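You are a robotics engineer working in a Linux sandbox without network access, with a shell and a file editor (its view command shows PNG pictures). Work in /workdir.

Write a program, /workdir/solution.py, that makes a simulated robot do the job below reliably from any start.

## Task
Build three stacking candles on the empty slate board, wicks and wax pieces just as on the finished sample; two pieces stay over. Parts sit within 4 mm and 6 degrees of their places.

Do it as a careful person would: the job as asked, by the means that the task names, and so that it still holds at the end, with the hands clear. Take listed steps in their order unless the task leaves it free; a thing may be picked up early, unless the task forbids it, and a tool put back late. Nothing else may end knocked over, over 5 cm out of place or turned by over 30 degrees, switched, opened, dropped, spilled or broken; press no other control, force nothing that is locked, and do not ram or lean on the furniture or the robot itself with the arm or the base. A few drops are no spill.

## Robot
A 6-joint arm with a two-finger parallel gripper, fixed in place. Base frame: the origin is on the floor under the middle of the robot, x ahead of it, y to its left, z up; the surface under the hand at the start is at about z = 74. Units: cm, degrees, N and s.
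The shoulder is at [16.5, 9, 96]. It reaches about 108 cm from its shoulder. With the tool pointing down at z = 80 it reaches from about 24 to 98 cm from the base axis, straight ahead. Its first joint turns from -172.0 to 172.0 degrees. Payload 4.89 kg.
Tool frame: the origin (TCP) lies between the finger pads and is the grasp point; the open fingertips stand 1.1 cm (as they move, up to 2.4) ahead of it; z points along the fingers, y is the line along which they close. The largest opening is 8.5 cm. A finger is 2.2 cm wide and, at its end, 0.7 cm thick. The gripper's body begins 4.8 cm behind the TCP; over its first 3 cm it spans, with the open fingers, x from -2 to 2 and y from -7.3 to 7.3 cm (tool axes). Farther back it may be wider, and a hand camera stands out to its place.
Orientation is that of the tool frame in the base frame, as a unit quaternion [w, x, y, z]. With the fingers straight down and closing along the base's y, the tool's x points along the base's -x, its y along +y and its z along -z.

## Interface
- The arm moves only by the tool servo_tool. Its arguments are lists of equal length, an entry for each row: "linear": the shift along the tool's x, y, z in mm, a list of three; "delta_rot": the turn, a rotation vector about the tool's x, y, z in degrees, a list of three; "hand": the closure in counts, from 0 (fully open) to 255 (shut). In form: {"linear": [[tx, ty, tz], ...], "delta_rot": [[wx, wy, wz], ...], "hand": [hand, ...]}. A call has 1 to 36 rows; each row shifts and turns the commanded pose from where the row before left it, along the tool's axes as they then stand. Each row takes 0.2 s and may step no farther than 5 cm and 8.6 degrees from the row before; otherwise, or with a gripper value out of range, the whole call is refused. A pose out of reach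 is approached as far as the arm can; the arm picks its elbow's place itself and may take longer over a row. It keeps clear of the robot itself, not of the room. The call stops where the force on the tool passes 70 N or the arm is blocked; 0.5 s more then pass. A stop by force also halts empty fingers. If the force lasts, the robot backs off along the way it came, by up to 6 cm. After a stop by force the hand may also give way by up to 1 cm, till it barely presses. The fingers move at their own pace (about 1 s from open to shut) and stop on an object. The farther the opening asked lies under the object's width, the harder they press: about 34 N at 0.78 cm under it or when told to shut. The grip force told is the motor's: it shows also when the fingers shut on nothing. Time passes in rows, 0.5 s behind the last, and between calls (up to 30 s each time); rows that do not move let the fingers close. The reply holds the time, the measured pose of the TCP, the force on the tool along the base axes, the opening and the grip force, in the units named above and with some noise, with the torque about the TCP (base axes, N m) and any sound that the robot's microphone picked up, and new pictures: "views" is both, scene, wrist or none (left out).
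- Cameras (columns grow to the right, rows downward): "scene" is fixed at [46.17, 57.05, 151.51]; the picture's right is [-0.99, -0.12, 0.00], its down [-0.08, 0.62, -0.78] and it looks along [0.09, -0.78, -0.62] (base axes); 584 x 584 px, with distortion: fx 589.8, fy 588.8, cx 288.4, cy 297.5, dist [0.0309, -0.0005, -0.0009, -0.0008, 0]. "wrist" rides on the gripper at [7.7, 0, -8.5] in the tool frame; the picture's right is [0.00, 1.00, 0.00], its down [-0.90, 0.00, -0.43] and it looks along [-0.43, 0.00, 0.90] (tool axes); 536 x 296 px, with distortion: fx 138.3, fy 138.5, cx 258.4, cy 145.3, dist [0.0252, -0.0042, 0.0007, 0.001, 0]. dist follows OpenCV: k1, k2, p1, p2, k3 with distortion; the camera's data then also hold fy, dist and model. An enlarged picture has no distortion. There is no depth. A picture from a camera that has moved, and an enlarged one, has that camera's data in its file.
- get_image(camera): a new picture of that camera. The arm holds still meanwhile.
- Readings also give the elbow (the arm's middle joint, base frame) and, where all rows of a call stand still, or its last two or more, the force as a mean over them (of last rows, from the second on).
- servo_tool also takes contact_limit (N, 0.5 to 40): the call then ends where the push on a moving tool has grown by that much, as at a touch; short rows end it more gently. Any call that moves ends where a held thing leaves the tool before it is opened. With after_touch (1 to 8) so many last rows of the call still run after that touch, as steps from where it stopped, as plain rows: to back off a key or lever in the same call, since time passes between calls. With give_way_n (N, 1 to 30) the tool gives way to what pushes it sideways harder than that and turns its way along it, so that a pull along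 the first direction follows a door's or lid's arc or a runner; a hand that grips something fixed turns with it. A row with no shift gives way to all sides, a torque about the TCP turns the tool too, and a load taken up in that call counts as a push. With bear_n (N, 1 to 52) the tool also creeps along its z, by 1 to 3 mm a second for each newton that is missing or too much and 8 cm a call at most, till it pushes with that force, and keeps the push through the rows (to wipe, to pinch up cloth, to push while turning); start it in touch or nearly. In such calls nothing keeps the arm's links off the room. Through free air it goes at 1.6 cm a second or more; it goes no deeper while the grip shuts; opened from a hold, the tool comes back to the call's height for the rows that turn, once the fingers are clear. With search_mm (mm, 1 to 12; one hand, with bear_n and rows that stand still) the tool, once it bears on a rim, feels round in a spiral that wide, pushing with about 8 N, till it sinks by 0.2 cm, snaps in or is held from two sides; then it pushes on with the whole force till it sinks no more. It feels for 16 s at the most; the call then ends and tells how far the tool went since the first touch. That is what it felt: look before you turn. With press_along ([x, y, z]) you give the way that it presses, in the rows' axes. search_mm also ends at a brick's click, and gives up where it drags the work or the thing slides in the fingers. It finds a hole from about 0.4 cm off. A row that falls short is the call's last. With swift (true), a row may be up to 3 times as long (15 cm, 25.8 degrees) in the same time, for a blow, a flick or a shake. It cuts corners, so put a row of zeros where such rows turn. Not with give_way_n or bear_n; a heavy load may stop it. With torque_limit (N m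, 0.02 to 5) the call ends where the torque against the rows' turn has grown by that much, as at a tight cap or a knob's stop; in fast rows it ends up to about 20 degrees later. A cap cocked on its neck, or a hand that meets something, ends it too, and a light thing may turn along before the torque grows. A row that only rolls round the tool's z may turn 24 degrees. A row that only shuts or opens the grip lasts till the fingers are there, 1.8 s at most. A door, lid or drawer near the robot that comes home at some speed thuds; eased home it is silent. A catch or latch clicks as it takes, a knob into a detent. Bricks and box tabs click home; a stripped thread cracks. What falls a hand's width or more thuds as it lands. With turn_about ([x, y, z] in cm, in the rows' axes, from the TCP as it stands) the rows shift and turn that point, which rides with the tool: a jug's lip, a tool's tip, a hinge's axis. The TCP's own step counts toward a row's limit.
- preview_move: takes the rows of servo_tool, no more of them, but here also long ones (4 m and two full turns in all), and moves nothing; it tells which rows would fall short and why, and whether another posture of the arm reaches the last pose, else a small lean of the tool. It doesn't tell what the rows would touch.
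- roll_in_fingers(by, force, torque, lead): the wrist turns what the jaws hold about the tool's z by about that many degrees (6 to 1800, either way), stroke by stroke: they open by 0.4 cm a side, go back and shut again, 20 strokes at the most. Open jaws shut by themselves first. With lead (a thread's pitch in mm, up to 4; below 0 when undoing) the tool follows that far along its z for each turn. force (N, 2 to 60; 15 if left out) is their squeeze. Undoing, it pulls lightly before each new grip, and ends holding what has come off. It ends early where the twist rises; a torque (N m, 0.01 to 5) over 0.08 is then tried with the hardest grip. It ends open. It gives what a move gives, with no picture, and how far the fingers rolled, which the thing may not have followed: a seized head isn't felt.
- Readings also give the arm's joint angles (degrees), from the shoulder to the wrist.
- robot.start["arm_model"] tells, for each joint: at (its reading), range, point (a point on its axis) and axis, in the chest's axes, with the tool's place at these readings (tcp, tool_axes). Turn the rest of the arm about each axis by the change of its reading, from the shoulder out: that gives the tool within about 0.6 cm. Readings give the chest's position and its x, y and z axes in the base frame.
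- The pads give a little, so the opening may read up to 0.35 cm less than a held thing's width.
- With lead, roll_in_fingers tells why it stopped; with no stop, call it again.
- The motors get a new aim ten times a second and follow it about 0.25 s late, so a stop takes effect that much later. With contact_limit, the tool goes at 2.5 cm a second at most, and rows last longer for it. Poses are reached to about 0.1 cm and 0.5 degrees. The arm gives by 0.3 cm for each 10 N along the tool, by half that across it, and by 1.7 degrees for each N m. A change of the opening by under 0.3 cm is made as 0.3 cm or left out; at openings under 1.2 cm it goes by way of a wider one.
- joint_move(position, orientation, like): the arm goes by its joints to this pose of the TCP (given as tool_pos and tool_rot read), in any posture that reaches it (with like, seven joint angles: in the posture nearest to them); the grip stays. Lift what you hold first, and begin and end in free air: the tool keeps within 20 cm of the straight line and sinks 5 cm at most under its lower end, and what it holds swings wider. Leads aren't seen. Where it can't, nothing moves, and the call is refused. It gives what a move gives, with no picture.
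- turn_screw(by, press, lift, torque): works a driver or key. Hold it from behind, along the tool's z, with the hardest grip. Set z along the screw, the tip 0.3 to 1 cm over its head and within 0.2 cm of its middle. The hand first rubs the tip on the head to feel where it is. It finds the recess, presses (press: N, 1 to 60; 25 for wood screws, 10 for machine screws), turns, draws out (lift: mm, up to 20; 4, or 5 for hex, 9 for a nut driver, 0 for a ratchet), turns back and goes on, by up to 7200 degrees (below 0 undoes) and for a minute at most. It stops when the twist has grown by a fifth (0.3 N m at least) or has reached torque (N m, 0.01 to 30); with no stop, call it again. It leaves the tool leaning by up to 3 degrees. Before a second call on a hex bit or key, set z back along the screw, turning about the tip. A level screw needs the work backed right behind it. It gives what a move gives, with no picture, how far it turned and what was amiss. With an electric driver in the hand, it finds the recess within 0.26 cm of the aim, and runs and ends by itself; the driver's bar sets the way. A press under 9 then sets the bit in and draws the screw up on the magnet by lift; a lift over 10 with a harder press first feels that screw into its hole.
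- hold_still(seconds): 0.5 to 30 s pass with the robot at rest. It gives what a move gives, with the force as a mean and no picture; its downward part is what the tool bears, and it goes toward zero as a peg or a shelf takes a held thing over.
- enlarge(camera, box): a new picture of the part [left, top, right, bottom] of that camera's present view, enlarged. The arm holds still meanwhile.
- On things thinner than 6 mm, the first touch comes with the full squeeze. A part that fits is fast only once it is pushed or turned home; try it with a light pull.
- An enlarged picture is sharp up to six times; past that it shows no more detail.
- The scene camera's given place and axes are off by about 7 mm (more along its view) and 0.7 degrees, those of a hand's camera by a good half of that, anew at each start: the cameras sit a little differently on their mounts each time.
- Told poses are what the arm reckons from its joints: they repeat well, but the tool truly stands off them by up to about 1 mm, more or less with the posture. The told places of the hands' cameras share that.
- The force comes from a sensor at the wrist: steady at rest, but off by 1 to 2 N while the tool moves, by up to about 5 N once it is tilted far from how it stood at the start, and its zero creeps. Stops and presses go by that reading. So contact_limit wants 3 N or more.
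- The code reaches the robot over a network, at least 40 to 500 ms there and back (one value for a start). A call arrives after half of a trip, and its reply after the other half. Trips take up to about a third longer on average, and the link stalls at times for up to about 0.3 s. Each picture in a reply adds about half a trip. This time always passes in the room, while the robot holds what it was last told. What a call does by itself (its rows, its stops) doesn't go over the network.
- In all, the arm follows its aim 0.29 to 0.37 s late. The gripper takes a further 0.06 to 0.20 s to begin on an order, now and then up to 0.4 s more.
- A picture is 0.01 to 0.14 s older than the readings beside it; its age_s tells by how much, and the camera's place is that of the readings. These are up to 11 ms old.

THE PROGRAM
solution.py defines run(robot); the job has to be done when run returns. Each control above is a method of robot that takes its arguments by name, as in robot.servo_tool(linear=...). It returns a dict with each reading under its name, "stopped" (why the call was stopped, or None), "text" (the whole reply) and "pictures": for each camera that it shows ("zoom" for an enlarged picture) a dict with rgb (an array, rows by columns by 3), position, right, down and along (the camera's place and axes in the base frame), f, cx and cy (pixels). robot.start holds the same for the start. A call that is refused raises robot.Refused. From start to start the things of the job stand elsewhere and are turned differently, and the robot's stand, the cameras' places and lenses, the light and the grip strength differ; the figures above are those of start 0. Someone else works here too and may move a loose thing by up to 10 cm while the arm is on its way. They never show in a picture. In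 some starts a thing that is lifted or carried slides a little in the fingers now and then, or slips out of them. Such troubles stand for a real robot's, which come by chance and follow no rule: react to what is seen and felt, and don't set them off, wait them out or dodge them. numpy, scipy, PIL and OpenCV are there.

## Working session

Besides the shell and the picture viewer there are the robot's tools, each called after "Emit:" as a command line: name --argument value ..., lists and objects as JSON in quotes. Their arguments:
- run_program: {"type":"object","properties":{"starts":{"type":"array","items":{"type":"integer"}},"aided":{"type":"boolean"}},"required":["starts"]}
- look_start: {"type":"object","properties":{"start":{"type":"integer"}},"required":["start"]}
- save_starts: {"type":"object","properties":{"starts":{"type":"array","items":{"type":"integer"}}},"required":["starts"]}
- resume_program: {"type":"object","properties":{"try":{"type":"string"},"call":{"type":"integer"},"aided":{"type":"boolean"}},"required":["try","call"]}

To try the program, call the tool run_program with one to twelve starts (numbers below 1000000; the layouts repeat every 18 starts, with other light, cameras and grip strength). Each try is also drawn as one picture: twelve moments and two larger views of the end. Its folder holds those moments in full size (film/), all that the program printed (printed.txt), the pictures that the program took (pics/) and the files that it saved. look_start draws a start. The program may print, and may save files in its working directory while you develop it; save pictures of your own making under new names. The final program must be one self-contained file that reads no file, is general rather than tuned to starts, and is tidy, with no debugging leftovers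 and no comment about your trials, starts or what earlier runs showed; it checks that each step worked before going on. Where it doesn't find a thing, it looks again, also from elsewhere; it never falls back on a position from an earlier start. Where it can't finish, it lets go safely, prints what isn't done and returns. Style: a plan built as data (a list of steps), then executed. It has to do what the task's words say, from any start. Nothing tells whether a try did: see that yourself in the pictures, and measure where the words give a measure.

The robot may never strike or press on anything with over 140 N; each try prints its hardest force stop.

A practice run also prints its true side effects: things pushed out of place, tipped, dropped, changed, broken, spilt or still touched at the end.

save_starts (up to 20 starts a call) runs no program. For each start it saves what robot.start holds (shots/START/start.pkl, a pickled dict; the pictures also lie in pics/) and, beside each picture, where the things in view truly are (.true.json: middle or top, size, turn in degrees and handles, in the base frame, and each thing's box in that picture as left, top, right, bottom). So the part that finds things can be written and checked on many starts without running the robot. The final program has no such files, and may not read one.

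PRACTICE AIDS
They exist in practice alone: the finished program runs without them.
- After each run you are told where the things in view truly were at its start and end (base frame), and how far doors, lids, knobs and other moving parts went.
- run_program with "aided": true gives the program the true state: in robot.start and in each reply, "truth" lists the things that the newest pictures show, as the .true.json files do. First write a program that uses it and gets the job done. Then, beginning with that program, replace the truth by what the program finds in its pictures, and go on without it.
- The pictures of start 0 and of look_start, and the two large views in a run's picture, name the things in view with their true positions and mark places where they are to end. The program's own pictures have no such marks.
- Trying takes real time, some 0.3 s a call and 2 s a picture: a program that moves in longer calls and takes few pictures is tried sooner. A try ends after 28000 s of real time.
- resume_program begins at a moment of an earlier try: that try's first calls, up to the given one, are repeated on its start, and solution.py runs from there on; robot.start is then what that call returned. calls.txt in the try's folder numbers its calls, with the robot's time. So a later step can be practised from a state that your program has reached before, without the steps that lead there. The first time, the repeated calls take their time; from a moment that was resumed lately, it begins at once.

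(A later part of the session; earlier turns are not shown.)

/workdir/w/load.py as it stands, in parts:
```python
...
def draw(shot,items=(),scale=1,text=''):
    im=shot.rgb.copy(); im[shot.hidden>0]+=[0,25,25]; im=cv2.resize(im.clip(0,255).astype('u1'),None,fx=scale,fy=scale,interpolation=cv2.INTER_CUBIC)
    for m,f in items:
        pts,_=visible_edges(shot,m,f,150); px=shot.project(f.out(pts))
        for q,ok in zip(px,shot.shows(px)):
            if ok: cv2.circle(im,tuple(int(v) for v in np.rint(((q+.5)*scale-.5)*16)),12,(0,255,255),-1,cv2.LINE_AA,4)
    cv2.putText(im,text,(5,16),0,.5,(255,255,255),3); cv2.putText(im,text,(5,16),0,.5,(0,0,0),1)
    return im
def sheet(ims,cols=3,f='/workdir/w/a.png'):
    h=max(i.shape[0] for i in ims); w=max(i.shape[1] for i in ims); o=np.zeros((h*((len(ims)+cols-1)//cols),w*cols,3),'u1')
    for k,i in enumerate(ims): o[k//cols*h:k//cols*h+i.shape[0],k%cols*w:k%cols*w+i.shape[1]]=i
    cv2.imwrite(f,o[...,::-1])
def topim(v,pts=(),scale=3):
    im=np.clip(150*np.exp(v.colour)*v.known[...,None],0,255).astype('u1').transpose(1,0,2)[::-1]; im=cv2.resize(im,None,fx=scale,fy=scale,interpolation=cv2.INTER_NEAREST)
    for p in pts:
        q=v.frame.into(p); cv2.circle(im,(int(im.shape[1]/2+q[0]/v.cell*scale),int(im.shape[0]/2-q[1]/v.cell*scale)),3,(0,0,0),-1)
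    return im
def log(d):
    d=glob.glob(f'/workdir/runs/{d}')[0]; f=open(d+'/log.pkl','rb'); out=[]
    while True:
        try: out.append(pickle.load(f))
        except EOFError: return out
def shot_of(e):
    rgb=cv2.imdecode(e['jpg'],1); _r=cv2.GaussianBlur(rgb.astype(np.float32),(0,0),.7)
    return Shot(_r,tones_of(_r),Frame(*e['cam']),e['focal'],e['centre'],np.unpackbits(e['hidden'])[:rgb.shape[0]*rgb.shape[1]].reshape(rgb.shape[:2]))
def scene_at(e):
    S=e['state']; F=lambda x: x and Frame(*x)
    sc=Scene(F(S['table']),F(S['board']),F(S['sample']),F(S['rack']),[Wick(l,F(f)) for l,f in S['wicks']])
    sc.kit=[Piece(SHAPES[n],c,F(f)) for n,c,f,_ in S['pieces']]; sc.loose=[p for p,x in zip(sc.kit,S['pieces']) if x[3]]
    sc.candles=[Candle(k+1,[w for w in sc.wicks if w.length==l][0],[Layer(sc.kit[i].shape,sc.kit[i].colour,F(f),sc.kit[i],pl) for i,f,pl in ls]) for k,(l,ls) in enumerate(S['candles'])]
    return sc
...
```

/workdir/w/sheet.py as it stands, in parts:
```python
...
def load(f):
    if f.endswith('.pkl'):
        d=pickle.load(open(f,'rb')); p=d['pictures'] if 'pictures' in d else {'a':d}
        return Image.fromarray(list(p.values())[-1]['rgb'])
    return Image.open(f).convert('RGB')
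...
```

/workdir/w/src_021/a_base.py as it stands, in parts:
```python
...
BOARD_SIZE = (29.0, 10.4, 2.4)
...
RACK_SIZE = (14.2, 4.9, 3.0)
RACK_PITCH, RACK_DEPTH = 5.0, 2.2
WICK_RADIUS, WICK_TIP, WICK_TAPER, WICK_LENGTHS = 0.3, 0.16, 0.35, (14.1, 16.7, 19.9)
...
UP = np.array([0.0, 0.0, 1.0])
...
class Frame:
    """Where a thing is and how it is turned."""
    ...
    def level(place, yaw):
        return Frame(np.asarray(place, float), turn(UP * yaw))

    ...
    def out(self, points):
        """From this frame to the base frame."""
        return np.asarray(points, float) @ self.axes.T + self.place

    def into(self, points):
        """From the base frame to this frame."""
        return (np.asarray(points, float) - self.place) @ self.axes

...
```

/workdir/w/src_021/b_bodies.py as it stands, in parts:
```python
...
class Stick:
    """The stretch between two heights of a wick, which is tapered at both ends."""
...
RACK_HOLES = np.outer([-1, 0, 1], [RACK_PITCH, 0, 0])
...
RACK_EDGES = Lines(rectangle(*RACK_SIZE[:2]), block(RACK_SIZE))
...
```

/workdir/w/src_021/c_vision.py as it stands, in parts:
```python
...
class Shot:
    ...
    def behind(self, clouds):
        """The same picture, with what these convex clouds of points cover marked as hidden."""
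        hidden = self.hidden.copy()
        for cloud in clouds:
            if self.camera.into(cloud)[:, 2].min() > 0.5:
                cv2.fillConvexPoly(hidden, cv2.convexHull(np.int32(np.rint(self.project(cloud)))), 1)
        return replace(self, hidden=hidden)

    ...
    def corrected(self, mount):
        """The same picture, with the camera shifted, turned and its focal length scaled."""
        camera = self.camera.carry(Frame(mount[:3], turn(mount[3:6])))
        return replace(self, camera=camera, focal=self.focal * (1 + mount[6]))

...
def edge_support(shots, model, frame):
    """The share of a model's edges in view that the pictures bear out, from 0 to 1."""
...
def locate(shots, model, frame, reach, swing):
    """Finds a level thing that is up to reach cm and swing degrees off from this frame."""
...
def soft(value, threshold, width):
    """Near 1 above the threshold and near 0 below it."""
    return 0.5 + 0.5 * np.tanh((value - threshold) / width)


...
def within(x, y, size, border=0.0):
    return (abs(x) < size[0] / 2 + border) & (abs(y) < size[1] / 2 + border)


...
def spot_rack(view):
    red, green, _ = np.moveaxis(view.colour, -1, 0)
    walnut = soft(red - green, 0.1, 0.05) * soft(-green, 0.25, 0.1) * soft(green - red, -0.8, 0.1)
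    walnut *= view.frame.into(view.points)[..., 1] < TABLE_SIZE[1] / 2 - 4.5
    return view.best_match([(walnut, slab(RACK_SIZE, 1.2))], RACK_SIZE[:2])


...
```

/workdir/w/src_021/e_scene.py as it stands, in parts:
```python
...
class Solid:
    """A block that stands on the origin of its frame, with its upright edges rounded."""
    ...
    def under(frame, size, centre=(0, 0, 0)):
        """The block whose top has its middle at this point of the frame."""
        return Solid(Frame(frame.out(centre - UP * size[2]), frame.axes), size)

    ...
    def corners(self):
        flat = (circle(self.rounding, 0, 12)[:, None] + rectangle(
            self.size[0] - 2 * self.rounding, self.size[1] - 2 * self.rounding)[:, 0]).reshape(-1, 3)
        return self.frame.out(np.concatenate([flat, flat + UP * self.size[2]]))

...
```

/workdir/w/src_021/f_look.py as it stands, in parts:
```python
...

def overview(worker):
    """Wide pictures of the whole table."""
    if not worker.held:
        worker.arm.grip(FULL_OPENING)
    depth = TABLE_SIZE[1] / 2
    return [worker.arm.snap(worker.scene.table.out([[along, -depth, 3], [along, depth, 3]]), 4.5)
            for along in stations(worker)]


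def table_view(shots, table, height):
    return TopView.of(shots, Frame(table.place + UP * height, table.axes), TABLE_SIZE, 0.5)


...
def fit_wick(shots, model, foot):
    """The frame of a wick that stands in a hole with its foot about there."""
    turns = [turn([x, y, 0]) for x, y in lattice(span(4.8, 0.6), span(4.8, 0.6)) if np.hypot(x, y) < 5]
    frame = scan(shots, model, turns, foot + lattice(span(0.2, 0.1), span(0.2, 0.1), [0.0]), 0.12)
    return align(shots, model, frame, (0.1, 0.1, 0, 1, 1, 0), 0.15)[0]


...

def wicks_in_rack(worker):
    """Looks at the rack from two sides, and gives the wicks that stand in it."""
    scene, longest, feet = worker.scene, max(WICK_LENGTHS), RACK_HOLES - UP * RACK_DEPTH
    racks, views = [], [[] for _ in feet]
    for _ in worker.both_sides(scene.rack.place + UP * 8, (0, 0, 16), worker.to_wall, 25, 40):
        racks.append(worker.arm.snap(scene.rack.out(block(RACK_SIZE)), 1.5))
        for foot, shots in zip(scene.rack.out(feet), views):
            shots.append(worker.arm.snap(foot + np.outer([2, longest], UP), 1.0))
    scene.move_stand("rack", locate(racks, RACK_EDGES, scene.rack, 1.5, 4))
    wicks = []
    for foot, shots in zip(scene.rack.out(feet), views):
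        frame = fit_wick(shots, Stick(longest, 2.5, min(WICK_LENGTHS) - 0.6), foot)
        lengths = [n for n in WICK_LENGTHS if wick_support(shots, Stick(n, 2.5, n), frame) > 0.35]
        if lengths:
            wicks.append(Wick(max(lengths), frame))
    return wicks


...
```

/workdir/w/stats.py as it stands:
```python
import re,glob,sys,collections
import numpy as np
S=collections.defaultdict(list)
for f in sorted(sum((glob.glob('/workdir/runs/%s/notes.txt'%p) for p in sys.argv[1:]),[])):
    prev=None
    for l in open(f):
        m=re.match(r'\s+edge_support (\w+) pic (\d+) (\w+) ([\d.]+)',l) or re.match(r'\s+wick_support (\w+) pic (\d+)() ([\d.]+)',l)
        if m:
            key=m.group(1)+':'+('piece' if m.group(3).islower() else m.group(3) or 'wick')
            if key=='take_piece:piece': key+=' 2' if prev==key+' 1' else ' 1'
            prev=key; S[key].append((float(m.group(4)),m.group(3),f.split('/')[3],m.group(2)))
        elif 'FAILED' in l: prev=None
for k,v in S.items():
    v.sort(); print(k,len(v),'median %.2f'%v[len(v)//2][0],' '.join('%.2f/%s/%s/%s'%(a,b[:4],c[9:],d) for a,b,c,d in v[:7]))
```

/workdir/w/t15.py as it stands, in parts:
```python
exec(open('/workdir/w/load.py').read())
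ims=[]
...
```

Emit:
run_program --starts '[4000,4001,4002,4003,4004,4005,4006,4007,4008,4009]'

```text
start 4000: the program ran to its end; ended at 1181 s after 651 calls; force stops 0; side effects: none; picture: runs/025_start4000/film.png
truly, at the start (base frame, cm): slate candle board middle [64.1, -35.6, 75.2], turned -133.0 degrees; short wooden wick middle [78.1, -21.9, 81.9], turned -142.0 degrees; blue wax disc middle [36.5, -50.3, 74.8], turned -54.0 degrees; cream wax cube middle [66.1, -12.7, 75.7], turned -144.0 degrees; red ribbed wax drum middle [92.5, -26.6, 75.4], turned -47.0 degrees; yellow wax cone middle [27.7, -56.7, 75.8], turned -170.0 degrees; long wooden wick middle [81.3, -25.4, 84.7], turned -142.0 degrees; green wax cube middle [73.5, -4.2, 75.7], turned -141.0 degrees; cream wax ball middle [48.9, -49.0, 75.9], turned 40.0 degrees; yellow ribbed wax drum middle [78.1, -36.7, 75.4], turned 143.0 degrees; blue wax cube middle [88.2, 8.8, 75.7], turned -141.0 degrees; pink wax ball middle [60.2, -22.0, 75.9], turned -49.0 degrees; medium wooden wick middle [75.1, -18.0, 83.2], turned -142.0 degrees; purple ribbed wax drum middle [42.7, -45.3, 75.4], turned 64.0 degrees; yellow wax disc middle [97.1, -4.6, 74.8], turned 23.0 degrees; green wax ball middle [86.1, -4.9, 75.9], turned 44.0 degrees
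truly, at the end (base frame, cm): slate candle board middle [64.1, -35.6, 75.2], turned -133.0 degrees; short wooden wick middle [70.6, -28.7, 81.9], turned -139.0 degrees; blue wax disc middle [70.5, -28.6, 77.2], turned -67.0 degrees; cream wax cube middle [70.5, -28.7, 79.7], turned -178.0 degrees; red ribbed wax drum middle [70.6, -28.8, 82.8], turned -44.0 degrees; yellow wax cone middle [70.6, -28.7, 86.0], turned -169.0 degrees; long wooden wick middle [64.1, -35.6, 84.8], turned -142.0 degrees; green wax cube middle [64.0, -35.5, 78.1], turned -178.0 degrees; cream wax ball middle [64.1, -35.6, 81.7], turned 41.0 degrees; yellow ribbed wax drum middle [64.1, -35.6, 85.0], turned 166.0 degrees; blue wax cube middle [64.1, -35.5, 88.1], turned -179.0 degrees; pink wax ball middle [64.0, -35.6, 91.7], turned -31.0 degrees; medium wooden wick middle [57.5, -42.4, 83.3], turned -138.0 degrees; purple ribbed wax drum middle [57.5, -42.5, 77.8], turned 76.0 degrees; yellow wax disc middle [57.4, -42.4, 80.0], turned 25.0 degrees; green wax ball middle [57.5, -42.4, 82.7], turned 45.0 degrees
The three candles are built.

start 4001: the program ran to its end; ended at 1047 s after 626 calls; force stops 0; side effects: none; picture: runs/025_start4001/film.png
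truly, at the start (base frame, cm): slate candle board middle [56.1, -61.3, 75.2], turned 45.0 degrees; short wooden wick middle [66.2, -40.8, 81.9], turned -127.0 degrees; blue wax disc middle [37.6, -61.6, 74.8], turned -35.0 degrees; cream wax cube middle [75.0, -50.3, 75.7], turned -19.0 degrees; red ribbed wax drum middle [93.0, -34.0, 75.4], turned -73.0 degrees; yellow wax cone middle [14.8, -78.0, 75.8], turned -118.0 degrees; long wooden wick middle [70.2, -43.3, 84.7], turned -127.0 degrees; green wax cube middle [85.1, -37.7, 75.7], turned 101.0 degrees; cream wax ball middle [24.4, -71.8, 75.9], turned -140.0 degrees; yellow ribbed wax drum middle [51.6, -36.5, 75.4], turned 64.0 degrees; blue wax cube middle [74.0, -19.8, 75.7], turned 177.0 degrees; pink wax ball middle [79.7, -43.8, 75.9], turned 47.0 degrees; medium wooden wick middle [62.3, -37.9, 83.2], turned -127.0 degrees; purple ribbed wax drum middle [19.0, -65.9, 75.4], turned 63.0 degrees; yellow wax disc middle [82.4, -24.3, 74.8], turned -164.0 degrees; green wax ball middle [65.6, -24.3, 75.9], turned -131.0 degrees
truly, at the end (base frame, cm): slate candle board middle [55.2, -60.4, 75.2], turned 45.0 degrees; short wooden wick middle [61.8, -53.7, 82.0], turned -127.0 degrees; blue wax disc middle [61.8, -53.7, 77.2], turned -34.0 degrees; cream wax cube middle [61.8, -53.7, 79.7], turned 0.0 degrees; red ribbed wax drum middle [61.8, -53.8, 82.8], turned -75.0 degrees; yellow wax cone middle [61.7, -53.7, 86.0], turned -118.0 degrees; long wooden wick middle [55.1, -60.4, 84.9], turned -129.0 degrees; green wax cube middle [55.0, -60.3, 78.1], turned 90.0 degrees; cream wax ball middle [55.0, -60.4, 81.7], turned -140.0 degrees; yellow ribbed wax drum middle [55.1, -60.4, 85.0], turned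 44.0 degrees; blue wax cube middle [55.1, -60.4, 88.1], turned 180.0 degrees; pink wax ball middle [55.1, -60.5, 91.7], turned 47.0 degrees; medium wooden wick middle [48.3, -67.0, 83.3], turned -128.0 degrees; purple ribbed wax drum middle [48.3, -67.1, 77.8], turned 75.0 degrees; yellow wax disc middle [48.3, -67.1, 80.0], turned -165.0 degrees; green wax ball middle [48.2, -67.0, 82.7], turned -131.0 degrees
The three candles are built.

start 4002: the program ran to its end; ended at 93 s after 92 calls; force stops 0; side effects: none; picture: runs/025_start4002/film.png
truly, at the start (base frame, cm): slate candle board middle [54.0, -41.2, 75.2], turned -135.0 degrees; short wooden wick middle [61.1, -21.4, 81.9], turned -136.0 degrees; blue wax disc middle [36.0, -51.7, 74.8], turned -163.0 degrees; cream wax cube middle [73.9, -28.2, 75.7], turned 108.0 degrees; red ribbed wax drum middle [68.4, -43.3, 75.4], turned 126.0 degrees; yellow wax cone middle [24.3, -44.9, 75.8], turned -117.0 degrees; long wooden wick middle [64.7, -24.5, 84.7], turned -136.0 degrees; green wax cube middle [74.6, -4.1, 75.7], turned 115.0 degrees; cream wax ball middle [23.2, -65.9, 75.9], turned 145.0 degrees; yellow ribbed wax drum middle [50.1, -26.2, 75.4], turned -91.0 degrees; blue wax cube middle [88.5, -6.0, 75.7], turned -57.0 degrees; pink wax ball middle [61.4, -51.1, 75.9], turned 69.0 degrees; medium wooden wick middle [57.6, -17.8, 83.2], turned -136.0 degrees; purple ribbed wax drum middle [24.2, -55.2, 75.4], turned 9.0 degrees; yellow wax disc middle [81.7, -18.9, 74.8], turned 128.0 degrees; green wax ball middle [89.5, -16.6, 75.9], turned 130.0 degrees
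truly, at the end (base frame, cm): slate candle board middle [54.0, -41.2, 75.2], turned -135.0 degrees; short wooden wick middle [61.1, -21.4, 81.9], turned -136.0 degrees; blue wax disc middle [36.0, -51.7, 74.8], turned -163.0 degrees; cream wax cube middle [73.9, -28.2, 75.7], turned 108.0 degrees; red ribbed wax drum middle [68.4, -43.3, 75.4], turned 126.0 degrees; yellow wax cone middle [24.3, -44.9, 75.8], turned -117.0 degrees; long wooden wick middle [64.7, -24.5, 84.7], turned -136.0 degrees; green wax cube middle [74.6, -4.1, 75.7], turned 115.0 degrees; cream wax ball middle [23.2, -65.9, 75.9], turned 145.0 degrees; yellow ribbed wax drum middle [50.1, -26.2, 75.4], turned -91.0 degrees; blue wax cube middle [88.5, -6.0, 75.7], turned -57.0 degrees; pink wax ball middle [61.4, -51.1, 75.9], turned 69.0 degrees; medium wooden wick middle [57.6, -17.8, 83.2], turned -136.0 degrees; purple ribbed wax drum middle [24.2, -55.2, 75.4], turned 9.0 degrees; yellow wax disc middle [81.7, -18.9, 74.8], turned 128.0 degrees; green wax ball middle [89.5, -16.6, 75.9], turned 130.0 degrees
Trouble with 'find the wicks': the rack does not show three different wicks.
Trouble with 'find the wicks': the rack does not show three different wicks.
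Trouble with 'find the wicks': the rack does not show three different wicks.
Trouble with 'find the wicks': the rack does not show three different wicks.
Trouble with 'find the wicks': the rack does not show three different wicks.
Trouble with 'find the wicks': the rack does not show three different wicks.
Not done: find the wicks.
Not done: find the wax pieces.
Not done: read the sample.

start 4003: the program ran to its end; ended at 1032 s after 648 calls; force stops 0; side effects: none; picture: runs/025_start4003/film.png
truly, at the start (base frame, cm): slate candle board middle [49.7, -37.0, 75.2], turned -135.0 degrees; short wooden wick middle [67.3, -26.0, 81.9], turned -133.0 degrees; blue wax disc middle [52.9, -51.1, 74.8], turned -173.0 degrees; cream wax cube middle [81.4, -0.7, 75.7], turned -45.0 degrees; red ribbed wax drum middle [54.4, -18.3, 75.4], turned 7.0 degrees; yellow wax cone middle [47.8, -24.8, 75.8], turned -50.0 degrees; long wooden wick middle [71.1, -28.8, 84.7], turned -133.0 degrees; green wax cube middle [74.4, 7.7, 75.7], turned -97.0 degrees; cream wax ball middle [34.8, -50.5, 75.9], turned -133.0 degrees; yellow ribbed wax drum middle [29.5, -37.1, 75.4], turned -179.0 degrees; blue wax cube middle [83.0, -21.1, 75.7], turned -134.0 degrees; pink wax ball middle [42.2, -21.1, 75.9], turned 128.0 degrees; medium wooden wick middle [63.7, -22.6, 83.2], turned -133.0 degrees; purple ribbed wax drum middle [8.4, -60.8, 75.4], turned 71.0 degrees; yellow wax disc middle [72.4, -4.7, 74.8], turned 43.0 degrees; green wax ball middle [76.4, -17.9, 75.9], turned -164.0 degrees
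truly, at the end (base frame, cm): slate candle board middle [49.7, -37.0, 75.2], turned -135.0 degrees; blue wax disc middle [56.4, -30.1, 77.2], turned -173.0 degrees; cream wax cube middle [56.4, -30.1, 79.7], turned -90.0 degrees; red ribbed wax drum middle [56.4, -30.1, 82.8], turned -15.0 degrees; yellow wax cone middle [56.4, -30.1, 86.0], turned -80.0 degrees; green wax cube middle [49.6, -36.9, 78.1], turned -90.0 degrees; cream wax ball middle [49.7, -36.9, 81.7], turned -133.0 degrees; yellow ribbed wax drum middle [49.7, -36.8, 85.0], turned 166.0 degrees; blue wax cube middle [49.7, -36.9, 88.1], turned -90.0 degrees; pink wax ball middle [49.8, -36.8, 91.7], turned 143.0 degrees; medium wooden wick middle [43.0, -43.5, 83.3], turned -141.0 degrees; purple ribbed wax drum middle [42.9, -43.5, 77.8], turned 135.0 degrees; yellow wax disc middle [42.9, -43.6, 80.0], turned 43.0 degrees; green wax ball middle [42.9, -43.6, 82.7], turned -165.0 degrees; cream wax hexagon middle [43.0, -43.6, 85.7], turned -135.0 degrees; red wax cone middle [43.0, -43.5, 88.6], turned -179.0 degrees
The three candles are built.

start 4004: the program ran to its end; ended at 1027 s after 634 calls; force stops 0; side effects: none; picture: runs/025_start4004/film.png
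truly, at the start (base frame, cm): slate candle board middle [61.8, -56.0, 75.2], turned -132.0 degrees; short wooden wick middle [71.2, -36.0, 81.9], turned -132.0 degrees; blue wax disc middle [25.2, -77.9, 74.8], turned 58.0 degrees; cream wax cube middle [62.3, -38.0, 75.7], turned 133.0 degrees; red ribbed wax drum middle [92.7, -31.3, 75.4], turned 144.0 degrees; yellow wax cone middle [28.1, -68.5, 75.8], turned -3.0 degrees; long wooden wick middle [75.0, -38.8, 84.7], turned -132.0 degrees; green wax cube middle [84.1, -37.8, 75.7], turned 44.0 degrees; cream wax ball middle [38.4, -54.6, 75.9], turned -146.0 degrees; yellow ribbed wax drum middle [55.2, -35.1, 75.4], turned 97.0 degrees; blue wax cube middle [80.8, -16.7, 75.7], turned -33.0 degrees; pink wax ball middle [78.0, -56.0, 75.9], turned -173.0 degrees; medium wooden wick middle [67.5, -32.7, 83.2], turned -132.0 degrees; purple ribbed wax drum middle [18.9, -72.2, 75.4], turned -143.0 degrees; yellow wax disc middle [82.0, -47.6, 74.8], turned 18.0 degrees; green wax ball middle [72.1, -20.2, 75.9], turned -26.0 degrees
truly, at the end (base frame, cm): slate candle board middle [61.8, -56.0, 75.2], turned -132.0 degrees; short wooden wick middle [68.2, -49.0, 81.9], turned -126.0 degrees; blue wax disc middle [68.1, -48.9, 77.2], turned 76.0 degrees; cream wax cube middle [68.2, -48.9, 79.7], turned 93.0 degrees; red ribbed wax drum middle [68.2, -49.0, 82.8], turned 138.0 degrees; yellow wax cone middle [68.1, -49.0, 86.0], turned -29.0 degrees; long wooden wick middle [61.9, -56.0, 84.8], turned -126.0 degrees; green wax cube middle [61.8, -56.0, 78.1], turned 3.0 degrees; cream wax ball middle [61.9, -56.0, 81.7], turned -144.0 degrees; yellow ribbed wax drum middle [61.9, -56.0, 85.0], turned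 77.0 degrees; blue wax cube middle [61.8, -56.0, 88.1], turned 3.0 degrees; pink wax ball middle [61.9, -56.1, 91.7], turned 160.0 degrees; medium wooden wick middle [55.5, -63.1, 83.2], turned -128.0 degrees; purple ribbed wax drum middle [55.5, -63.1, 77.8], turned -132.0 degrees; yellow wax disc middle [55.5, -63.1, 80.0], turned 21.0 degrees; green wax ball middle [55.4, -63.1, 82.7], turned -24.0 degrees
The three candles are built.

start 4005: the program ran to its end; ended at 1104 s after 662 calls; force stops 0; side effects: none; picture: runs/025_start4005/film.png
truly, at the start (base frame, cm): slate candle board middle [56.8, -50.3, 75.2], turned 39.0 degrees; short wooden wick middle [67.0, -31.3, 81.9], turned -131.0 degrees; blue wax disc middle [33.8, -56.2, 74.8], turned 82.0 degrees; cream wax cube middle [53.0, -25.4, 75.7], turned 94.0 degrees; red ribbed wax drum middle [50.9, -34.3, 75.4], turned 145.0 degrees; yellow wax cone middle [21.2, -55.2, 75.8], turned -117.0 degrees; long wooden wick middle [70.8, -34.1, 84.7], turned -131.0 degrees; green wax cube middle [76.0, -40.5, 75.7], turned -70.0 degrees; cream wax ball middle [25.5, -73.0, 75.9], turned 38.0 degrees; yellow ribbed wax drum middle [29.4, -43.9, 75.4], turned -61.0 degrees; blue wax cube middle [92.4, -16.9, 75.7], turned 170.0 degrees; pink wax ball middle [65.3, -18.2, 75.9], turned -82.0 degrees; medium wooden wick middle [63.2, -28.1, 83.2], turned -131.0 degrees; purple ribbed wax drum middle [29.6, -63.3, 75.4], turned 26.0 degrees; yellow wax disc middle [81.2, -21.3, 74.8], turned -108.0 degrees; green wax ball middle [74.5, -10.9, 75.9], turned -121.0 degrees
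truly, at the end (base frame, cm): slate candle board middle [56.8, -50.3, 75.2], turned 39.0 degrees; blue wax disc middle [49.2, -56.3, 77.2], turned 76.0 degrees; cream wax cube middle [49.3, -56.3, 79.7], turned 84.0 degrees; red ribbed wax drum middle [49.2, -56.3, 82.8], turned 159.0 degrees; yellow wax cone middle [49.2, -56.2, 86.0], turned -124.0 degrees; long wooden wick middle [56.6, -50.3, 84.9], turned -139.0 degrees; green wax cube middle [56.6, -50.3, 78.1], turned -96.0 degrees; cream wax ball middle [56.6, -50.3, 81.7], turned 47.0 degrees; yellow ribbed wax drum middle [56.6, -50.2, 85.0], turned -51.0 degrees; blue wax cube middle [56.5, -50.2, 88.1], turned 174.0 degrees; pink wax ball middle [56.6, -50.3, 91.7], turned -88.0 degrees; medium wooden wick middle [64.1, -44.2, 83.3], turned -134.0 degrees; purple ribbed wax drum middle [64.1, -44.2, 77.8], turned 8.0 degrees; yellow wax disc middle [64.0, -44.2, 80.0], turned -143.0 degrees; green wax ball middle [64.1, -44.1, 82.7], turned -126.0 degrees; cream wax hexagon middle [64.1, -44.2, 85.7], turned 39.0 degrees
Trouble with 'put the drum, piece 3, on candle 2': the piece has slid in the fingers.
The three candles are built.

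start 4006: the program ran to its end; ended at 1107 s after 669 calls; force stops 0; side effects: none; picture: runs/025_start4006/film.png
truly, at the start (base frame, cm): slate candle board middle [61.2, -49.2, 75.2], turned -134.0 degrees; short wooden wick middle [77.5, -37.1, 81.9], turned -136.0 degrees; blue wax disc middle [26.0, -80.8, 74.8], turned -132.0 degrees; cream wax cube middle [76.6, -13.1, 75.7], turned 37.0 degrees; red ribbed wax drum middle [75.7, -55.9, 75.4], turned 148.0 degrees; yellow wax cone middle [39.3, -66.9, 75.8], turned 35.0 degrees; long wooden wick middle [81.1, -40.2, 84.7], turned -136.0 degrees; green wax cube middle [95.6, -23.0, 75.7], turned -127.0 degrees; cream wax ball middle [35.9, -74.6, 75.9], turned -9.0 degrees; yellow ribbed wax drum middle [43.2, -58.5, 75.4], turned 77.0 degrees; blue wax cube middle [88.6, -6.3, 75.7], turned 113.0 degrees; pink wax ball middle [61.5, -26.3, 75.9], turned -179.0 degrees; medium wooden wick middle [74.1, -33.6, 83.2], turned -136.0 degrees; purple ribbed wax drum middle [66.0, -65.6, 75.4], turned 164.0 degrees; yellow wax disc middle [94.3, -35.7, 74.8], turned 161.0 degrees; green wax ball middle [70.2, -27.7, 75.9], turned -138.0 degrees
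truly, at the end (base frame, cm): slate candle board middle [61.2, -49.2, 75.2], turned -134.0 degrees; blue wax disc middle [67.8, -42.3, 77.2], turned -131.0 degrees; cream wax cube middle [67.8, -42.3, 79.7], turned 1.0 degrees; red ribbed wax drum middle [67.8, -42.3, 82.8], turned 136.0 degrees; yellow wax cone middle [67.8, -42.3, 86.0], turned 30.0 degrees; green wax cube middle [61.2, -49.1, 78.1], turned -90.0 degrees; cream wax ball middle [61.2, -49.1, 81.7], turned 6.0 degrees; yellow ribbed wax drum middle [61.3, -49.1, 85.0], turned 46.0 degrees; blue wax cube middle [61.2, -49.0, 88.1], turned 91.0 degrees; pink wax ball middle [61.1, -48.9, 91.7], turned -178.0 degrees; medium wooden wick middle [54.6, -55.8, 83.3], turned -136.0 degrees; purple ribbed wax drum middle [54.6, -55.8, 77.8], turned 136.0 degrees; yellow wax disc middle [54.5, -55.8, 80.0], turned 177.0 degrees; green wax ball middle [54.6, -55.9, 82.7], turned -137.0 degrees; cream wax hexagon middle [54.6, -55.9, 85.7], turned 166.0 degrees; red wax cone middle [54.5, -55.8, 88.6], turned 31.0 degrees
Trouble with 'put the cone, piece 4, on candle 1': the piece is not where it was.
The three candles are built.

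start 4007: the program ran to its end; ended at 1024 s after 618 calls; force stops 0; side effects: none; picture: runs/025_start4007/film.png
truly, at the start (base frame, cm): slate candle board middle [61.4, -58.3, 75.2], turned 51.0 degrees; short wooden wick middle [68.0, -36.4, 81.9], turned -129.0 degrees; blue wax disc middle [46.5, -52.8, 74.8], turned 22.0 degrees; cream wax cube middle [55.5, -30.2, 75.7], turned 43.0 degrees; red ribbed wax drum middle [84.8, -7.9, 75.4], turned 79.0 degrees; yellow wax cone middle [18.6, -76.3, 75.8], turned 153.0 degrees; long wooden wick middle [71.9, -39.0, 84.7], turned -129.0 degrees; green wax cube middle [87.1, -33.8, 75.7], turned 59.0 degrees; cream wax ball middle [29.3, -72.5, 75.9], turned -68.0 degrees; yellow ribbed wax drum middle [39.2, -48.2, 75.4], turned 159.0 degrees; blue wax cube middle [69.3, -17.9, 75.7], turned 171.0 degrees; pink wax ball middle [56.7, -44.0, 75.9], turned -127.0 degrees; medium wooden wick middle [64.1, -33.2, 83.2], turned -129.0 degrees; purple ribbed wax drum middle [25.6, -65.6, 75.4], turned 92.0 degrees; yellow wax disc middle [81.1, -21.1, 74.8], turned 65.0 degrees; green wax ball middle [64.0, -22.9, 75.9], turned -132.0 degrees
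truly, at the end (base frame, cm): slate candle board middle [59.6, -56.8, 75.2], turned 51.0 degrees; short wooden wick middle [53.4, -64.2, 82.0], turned -123.0 degrees; blue wax disc middle [53.4, -64.2, 77.2], turned 28.0 degrees; cream wax cube middle [53.4, -64.2, 79.7], turned 6.0 degrees; red ribbed wax drum middle [53.5, -64.3, 82.8], turned 81.0 degrees; yellow wax cone middle [53.3, -64.2, 86.0], turned 159.0 degrees; long wooden wick middle [59.4, -56.8, 84.9], turned -124.0 degrees; green wax cube middle [59.4, -56.8, 78.1], turned 96.0 degrees; cream wax ball middle [59.5, -56.9, 81.7], turned -62.0 degrees; yellow ribbed wax drum middle [59.4, -56.8, 85.0], turned 141.0 degrees; blue wax cube middle [59.4, -56.8, 88.1], turned -174.0 degrees; pink wax ball middle [59.4, -56.8, 91.7], turned -121.0 degrees; medium wooden wick middle [65.5, -49.4, 83.3], turned -121.0 degrees; purple ribbed wax drum middle [65.5, -49.4, 77.8], turned 81.0 degrees; yellow wax disc middle [65.4, -49.4, 80.0], turned 55.0 degrees; green wax ball middle [65.4, -49.4, 82.7], turned -126.0 degrees
The three candles are built.

start 4008: the program ran to its end; ended at 1190 s after 689 calls; force stops 0; side effects: none; picture: runs/025_start4008/film.png
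truly, at the start (base frame, cm): slate candle board middle [58.6, -33.8, 75.2], turned -134.0 degrees; short wooden wick middle [74.8, -19.0, 81.9], turned -129.0 degrees; blue wax disc middle [35.9, -39.4, 74.8], turned 112.0 degrees; cream wax cube middle [62.6, -11.3, 75.7], turned -82.0 degrees; red ribbed wax drum middle [89.8, -23.1, 75.4], turned -138.0 degrees; yellow wax cone middle [29.3, -47.9, 75.8], turned -155.0 degrees; long wooden wick middle [78.8, -21.7, 84.7], turned -129.0 degrees; green wax cube middle [81.5, 6.0, 75.7], turned -5.0 degrees; cream wax ball middle [26.3, -71.7, 75.9], turned -120.0 degrees; yellow ribbed wax drum middle [67.9, -40.8, 75.4], turned 93.0 degrees; blue wax cube middle [93.0, 0.1, 75.7], turned 148.0 degrees; pink wax ball middle [57.3, -18.5, 75.9], turned 149.0 degrees; medium wooden wick middle [71.0, -15.9, 83.2], turned -129.0 degrees; purple ribbed wax drum middle [33.6, -57.1, 75.4], turned 124.0 degrees; yellow wax disc middle [94.9, -15.9, 74.8], turned 116.0 degrees; green wax ball middle [69.1, -6.1, 75.9], turned -63.0 degrees
truly, at the end (base frame, cm): slate candle board middle [58.6, -33.8, 75.2], turned -134.0 degrees; short wooden wick middle [65.1, -27.0, 82.0], turned -124.0 degrees; blue wax disc middle [65.1, -27.0, 77.2], turned 113.0 degrees; cream wax cube middle [65.1, -27.0, 79.7], turned -90.0 degrees; red ribbed wax drum middle [65.2, -27.0, 82.8], turned -104.0 degrees; yellow wax cone middle [65.0, -26.9, 86.0], turned -154.0 degrees; long wooden wick middle [58.5, -33.8, 84.8], turned -126.0 degrees; green wax cube middle [58.5, -33.8, 78.1], turned 0.0 degrees; cream wax ball middle [58.4, -33.7, 81.7], turned -134.0 degrees; yellow ribbed wax drum middle [58.4, -33.8, 85.0], turned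 76.0 degrees; blue wax cube middle [58.4, -33.7, 88.1], turned -179.0 degrees; pink wax ball middle [58.4, -33.7, 91.7], turned 150.0 degrees; medium wooden wick middle [51.8, -40.5, 83.3], turned -128.0 degrees; purple ribbed wax drum middle [51.9, -40.5, 77.8], turned 136.0 degrees; yellow wax disc middle [51.8, -40.5, 80.0], turned 117.0 degrees; green wax ball middle [51.8, -40.5, 82.7], turned -62.0 degrees
Trouble with 'put the cube, piece 2, on candle 1': the piece does not go over the tip of the wick.
The three candles are built.

start 4009: the program ran to its end; ended at 1273 s after 733 calls; force stops 0; side effects: none; picture: runs/025_start4009/film.png
truly, at the start (base frame, cm): slate candle board middle [61.8, -43.8, 75.2], turned -135.0 degrees; short wooden wick middle [79.1, -29.4, 81.9], turned -141.0 degrees; blue wax disc middle [28.9, -58.0, 74.8], turned 126.0 degrees; cream wax cube middle [65.1, -21.7, 75.7], turned 109.0 degrees; red ribbed wax drum middle [79.4, -46.0, 75.4], turned -78.0 degrees; yellow wax cone middle [27.5, -69.6, 75.8], turned -169.0 degrees; long wooden wick middle [82.4, -32.8, 84.7], turned -141.0 degrees; green wax cube middle [73.5, -16.4, 75.7], turned 77.0 degrees; cream wax ball middle [69.8, -54.2, 75.9], turned -131.0 degrees; yellow ribbed wax drum middle [48.6, -41.3, 75.4], turned 38.0 degrees; blue wax cube middle [100.9, -10.7, 75.7], turned -32.0 degrees; pink wax ball middle [60.3, -28.0, 75.9], turned -65.0 degrees; medium wooden wick middle [76.0, -25.5, 83.2], turned -141.0 degrees; purple ribbed wax drum middle [40.3, -59.0, 75.4], turned -105.0 degrees; yellow wax disc middle [102.5, -20.8, 74.8], turned 18.0 degrees; green wax ball middle [86.8, -11.1, 75.9], turned -85.0 degrees
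truly, at the end (base frame, cm): slate candle board middle [61.8, -43.8, 75.2], turned -135.0 degrees; blue wax disc middle [68.4, -36.9, 77.2], turned 126.0 degrees; cream wax cube middle [68.4, -36.9, 79.7], turned -180.0 degrees; red ribbed wax drum middle [68.4, -36.9, 82.8], turned -105.0 degrees; yellow wax cone middle [68.5, -36.9, 86.0], turned -169.0 degrees; long wooden wick middle [61.7, -43.6, 84.9], turned -143.0 degrees; green wax cube middle [61.8, -43.6, 78.1], turned 90.0 degrees; cream wax ball middle [61.7, -43.7, 81.7], turned -160.0 degrees; yellow ribbed wax drum middle [61.7, -43.6, 85.0], turned 75.0 degrees; blue wax cube middle [61.7, -43.6, 88.1], turned -89.0 degrees; pink wax ball middle [61.7, -43.7, 91.7], turned -64.0 degrees; medium wooden wick middle [55.0, -50.4, 83.3], turned -139.0 degrees; purple ribbed wax drum middle [55.1, -50.4, 77.8], turned -105.0 degrees; yellow wax disc middle [55.0, -50.3, 80.0], turned 18.0 degrees; green wax ball middle [55.0, -50.4, 82.7], turned -86.0 degrees; cream wax hexagon middle [55.1, -50.3, 85.7], turned 45.0 degrees
Trouble with 'put the drum, piece 3, on candle 1': the piece is not where it was.
Trouble with 'put the cube, piece 1, on candle 2': the piece has slid in the fingers.
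The three candles are built.
```

```bash
cd /workdir; cat runs/025_start4002/notes.txt | cut -c1-200 | head -40; python w/stats.py '025*'; cat > w/t20.py <<'E'
exec(open('/workdir/w/load.py').read())
L=log('025_start4002')
es=[e for e in L if 'wicks_in_rack' in e['by']]
print(len(es))
sc=scene_at(es[8]); longest=max(WICK_LENGTHS)
ims=[]
for a in range(0,len(es),8):
    E=es[a:a+8]; S=[shot_of(e) for e in E]
    sc=scene_at(es[min(a+8,len(es)-1)])
    for k,foot in enumerate(sc.rack.out(RACK_HOLES-UP*RACK_DEPTH)):
        shots=[S[1+k],S[5+k]]
        frame = fit_wick(shots, Stick(longest, 2.5, min(WICK_LENGTHS) - 0.6), foot)
        print(a,k,foot,frame.tilt,[('%.2f/%.2f'%(edge_support(shots,Stick(n,2.5,n),frame),edge_support(shots,Stick(n,n-2.2,n),frame))) for n in WICK_LENGTHS],[round(s.grain,2) for s in shots])
        if a==0: ims+=[draw(s) for s in shots]
sheet(ims,2)
E
python w/t20.py
```

```text
#0 t=0 find the boards and the rack 
    align find_stands pic 4 Lines [ 0.32 -0.19  0.  ] rot [ 0.   0.  -0.2]
    edge_support find_stands pic 4 Lines 0.83
    align find_stands pic 4 Lines [-1.23 -1.45  0.  ] rot [ 0.   0.  -0.2]
    locate find_board pic 4 Lines [ 0.01 -0.33  0.  ] rot [ 0.   0.  -0.1]
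    locate find_rack pic 4 Lines [1.61 0.9  0.  ] rot [0.  0.  1.1]
    align calibrate pic 11 Lines [-0.25 -0.29 -0.11] rot [ 0.  0. -0.]
    edge_support calibrate pic 11 Lines 0.86
#25 t=34 find the wicks 
    locate wicks_in_rack pic 19 Lines [-1.    1.95  0.  ] rot [0.  0.  0.1]
  FAILED the rack does not show three different wicks ['find_wicks']
#36 t=46 find the wicks (attempt 1)
    locate wicks_in_rack pic 27 Lines [-0.28  0.97  0.  ] rot [ 0.  0. -0.]
  FAILED the rack does not show three different wicks ['find_wicks']
#47 t=54 find the wicks (attempt 2)
    locate wicks_in_rack pic 35 Lines [-1.24  0.64  0.  ] rot [0.  0.  0.4]
  FAILED the rack does not show three different wicks ['find_wicks']
#58 t=62 find the wicks (attempt 3)
    locate wicks_in_rack pic 43 Lines [-0.71  1.2   0.  ] rot [ 0.   0.  -0.4]
  FAILED the rack does not show three different wicks ['find_wicks']
#69 t=70 find the wicks (attempt 4)
    locate wicks_in_rack pic 51 Lines [-1.96 -0.37  0.  ] rot [0.  0.  0.4]
  FAILED the rack does not show three different wicks ['find_wicks']
#80 t=79 find the wicks (attempt 5)
    locate wicks_in_rack pic 59 Lines [ 1.27 -1.52  0.  ] rot [ 0.   0.  -0.3]
  FAILED the rack does not show three different wicks ['find_wicks']
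find_stands:Lines 10 median 0.83 0.78/Line/4007/4 0.80/Line/4005/4 0.81/Line/4009/4 0.83/Line/4002/4 0.83/Line/4003/4 0.83/Line/4008/4 0.84/Line/4000/4
calibrate:Lines 10 median 0.83 0.78/Line/4001/11 0.79/Line/4007/11 0.82/Line/4004/11 0.83/Line/4006/11 0.83/Line/4008/11 0.83/Line/4009/11 0.85/Line/4003/11
take_piece:piece 1 140 median 0.78 0.05/cone/4006/122 0.27/drum/4009/120 0.58/drum/4001/117 0.58/drum/4001/174 0.59/cube/4001/110 0.60/cube/4001/135 0.62/disc/4007/183
take_piece:piece 2 138 median 0.74 0.50/drum/4001/175 0.51/drum/4007/177 0.52/drum/4001/118 0.53/drum/4001/150 0.53/drum/4004/149 0.55/drum/4000/179 0.56/cube/4000/140
take_wick:Stick 27 median 0.86 0.69/Stic/4005/90 0.70/Stic/4005/78 0.77/Stic/4007/95 0.79/Stic/4007/83 0.80/Stic/4005/84 0.80/Stic/4009/90 0.82/Stic/4003/82
check_foot:Lines 27 median 0.72 0.57/Line/4003/83 0.60/Line/4009/85 0.62/Line/4009/91 0.65/Line/4000/98 0.67/Line/4008/81 0.68/Line/4000/92 0.68/Line/4005/85
inspect:Lines 185 median 0.63 0.51/Line/4005/199 0.53/Line/4005/185 0.53/Line/4005/192 0.54/Line/4000/205 0.54/Line/4005/113 0.54/Line/4005/99 0.55/Line/4009/133
inspect:wick 185 median 0.80 0.56//4005/220 0.57//4000/173 0.57//4004/207 0.58//4007/171 0.58//4008/224 0.59//4003/209 0.60//4001/208
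misfit_of:piece 126 median 0.71 0.45/ball/4007/171 0.49/disc/4007/111 0.50/cone/4007/132 0.50/drum/4005/120 0.51/drum/4007/125 0.52/cube/4007/164 0.53/hexa/4007/203
pull_board:Lines 2 median 0.83 0.80/Line/4001/80 0.83/Line/4007/82
48
0 0 [85.95 13.8  74.8 ] 1.3313419589098763 ['0.14/0.15', '0.12/0.04', '0.11/0.04'] [0.61, 0.75]
0 1 [89.48 10.26 74.8 ] 2.904029873705893 ['0.09/0.05', '0.07/0.00', '0.06/0.03'] [0.58, 0.55]
0 2 [93.01  6.72 74.8 ] 4.84286898982011 ['0.14/0.11', '0.13/0.07', '0.10/0.01'] [0.55, 0.48]
8 0 [85.67 14.78 74.8 ] 4.949613196766222 ['0.13/0.03', '0.11/0.00', '0.10/0.05'] [0.78, 0.73]
8 1 [89.2  11.23 74.8 ] 4.349685480992563 ['0.05/0.16', '0.06/0.01', '0.06/0.04'] [0.58, 0.62]
8 2 [92.72  7.69 74.8 ] 4.932533403745662 ['0.05/0.00', '0.05/0.06', '0.04/0.01'] [0.5, 0.61]
16 0 [84.4  15.39 74.8 ] 4.541945026805912 ['0.10/0.03', '0.08/0.02', '0.06/0.01'] [0.64, 0.93]
16 1 [87.96 11.87 74.8 ] 4.245853114464084 ['0.13/0.03', '0.11/0.00', '0.10/0.05'] [0.6, 0.7]
16 2 [91.51  8.35 74.8 ] 4.667786930964686 ['0.08/0.00', '0.07/0.04', '0.06/0.01'] [0.53, 0.56]
24 0 [83.72 16.62 74.8 ] 4.80314553641024 ['0.09/0.01', '0.08/0.00', '0.06/0.00'] [0.6, 0.79]
24 1 [87.25 13.07 74.8 ] 4.464853199976576 ['0.02/0.00', '0.04/0.10', '0.04/0.03'] [0.54, 0.58]
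24 2 [90.78  9.53 74.8 ] 4.979231241211843 ['0.04/0.01', '0.05/0.08', '0.04/0.02'] [0.47, 0.6]
32 0 [81.74 16.22 74.8 ] 5.185102818714665 ['0.11/0.03', '0.09/0.02', '0.08/0.08'] [0.59, 0.92]
32 1 [85.29 12.7  74.8 ] 4.992084187360907 ['0.15/0.19', '0.12/0.00', '0.10/0.02'] [0.49, 0.85]
32 2 [88.84  9.18 74.8 ] 4.96553151991491 ['0.13/0.01', '0.11/0.05', '0.09/0.00'] [0.51, 0.7]
40 0 [81.74 16.22 74.8 ] 4.019188588695731 ['0.06/0.00', '0.05/0.00', '0.05/0.04'] [0.48, 0.87]
40 1 [85.29 12.7  74.8 ] 4.712691289040498 ['0.01/0.00', '0.01/0.01', '0.02/0.04'] [0.44, 0.73]
40 2 [88.84  9.18 74.8 ] 4.930709811310104 ['0.08/0.20', '0.07/0.02', '0.06/0.06'] [0.45, 0.61]
```

View /workdir/w/a.png

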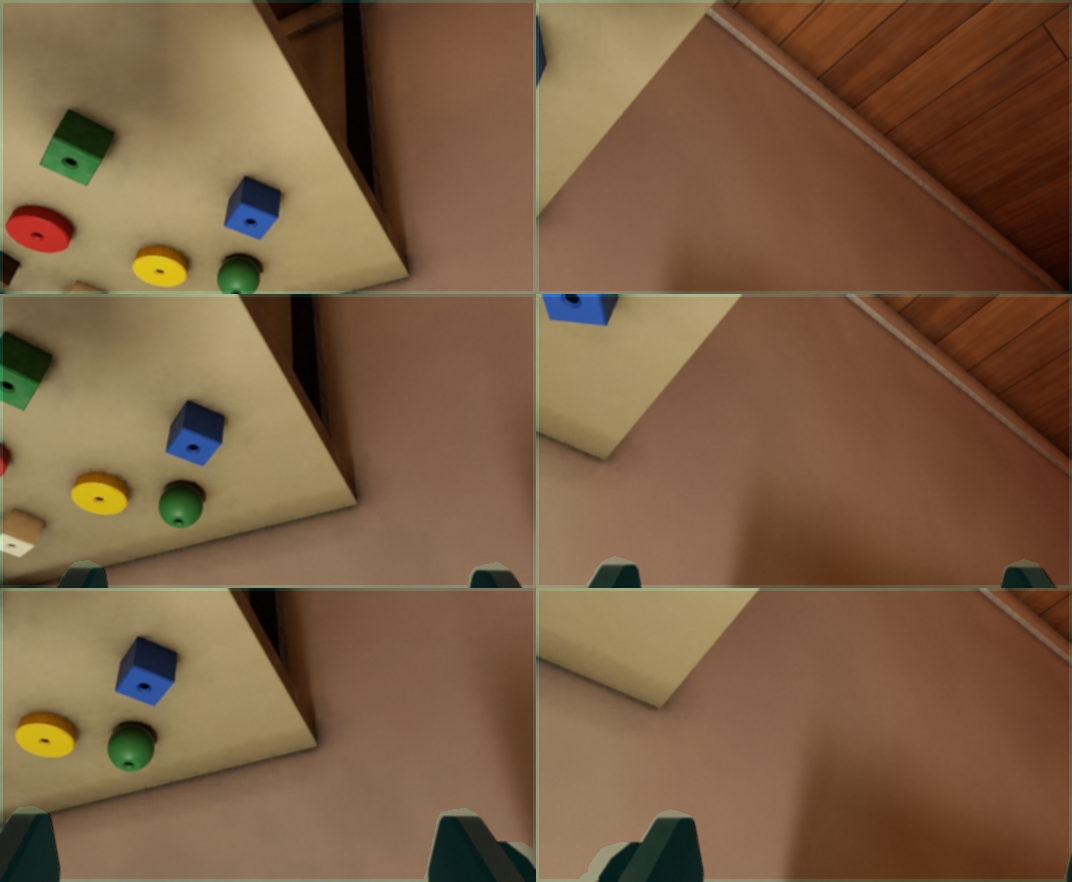

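```bash
cd /workdir; cat > w/t21.py <<'E'
exec(open('/workdir/w/load.py').read())
L=log('025_start4002')
es=[e for e in L if 'overview' in e['by']][:5]
sc=scene_at(L[5]); mount=L[5]['state']['mount']
shots=[shot_of(e).corrected(mount) for e in es]
boards = [Solid.under(frame, BOARD_SIZE).corners() for frame in (sc.board, sc.sample)]
view = table_view([shot.behind(boards) for shot in shots], sc.table, RACK_SIZE[2])
s,f=spot_rack(view); print(s,sc.table.into(f.place),f.yaw-sc.table.yaw, edge_support(shots,RACK_EDGES,sc.rack))
true=Frame.level([61.1,-21.4,77],-46); true=locate(shots,RACK_EDGES,true,3,6); print(sc.table.into(true.place),edge_support(shots,RACK_EDGES,true))
red, green, _ = np.moveaxis(view.colour, -1, 0)
walnut = soft(red - green, 0.1, 0.05) * soft(-green, 0.25, 0.1) * soft(green - red, -0.8, 0.1)
m=within(*np.moveaxis(true.into(view.points),-1,0)[:2],RACK_SIZE)
print(np.percentile((red-green)[m],[10,50,90]),np.percentile(green[m],[10,50,90]))
w=cv2.resize(np.repeat((walnut*255).astype('u1').T[::-1,:,None],3,2),None,fx=2,fy=2,interpolation=0)
sheet([draw(s,[(RACK_EDGES,sc.rack),(RACK_EDGES,true)]) for s in shots[:4]]+[topim(view,scale=2),w],2)
E
python w/t21.py
```

```text
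0.6191275715827942 [-56.14  -7.46   3.  ] 88.73239436619718 0.5898349459331562
[-16.52  -7.18   3.  ] 0.7813093667151259
[0.1  0.14 0.22] [-0.8  -0.57 -0.36]
```

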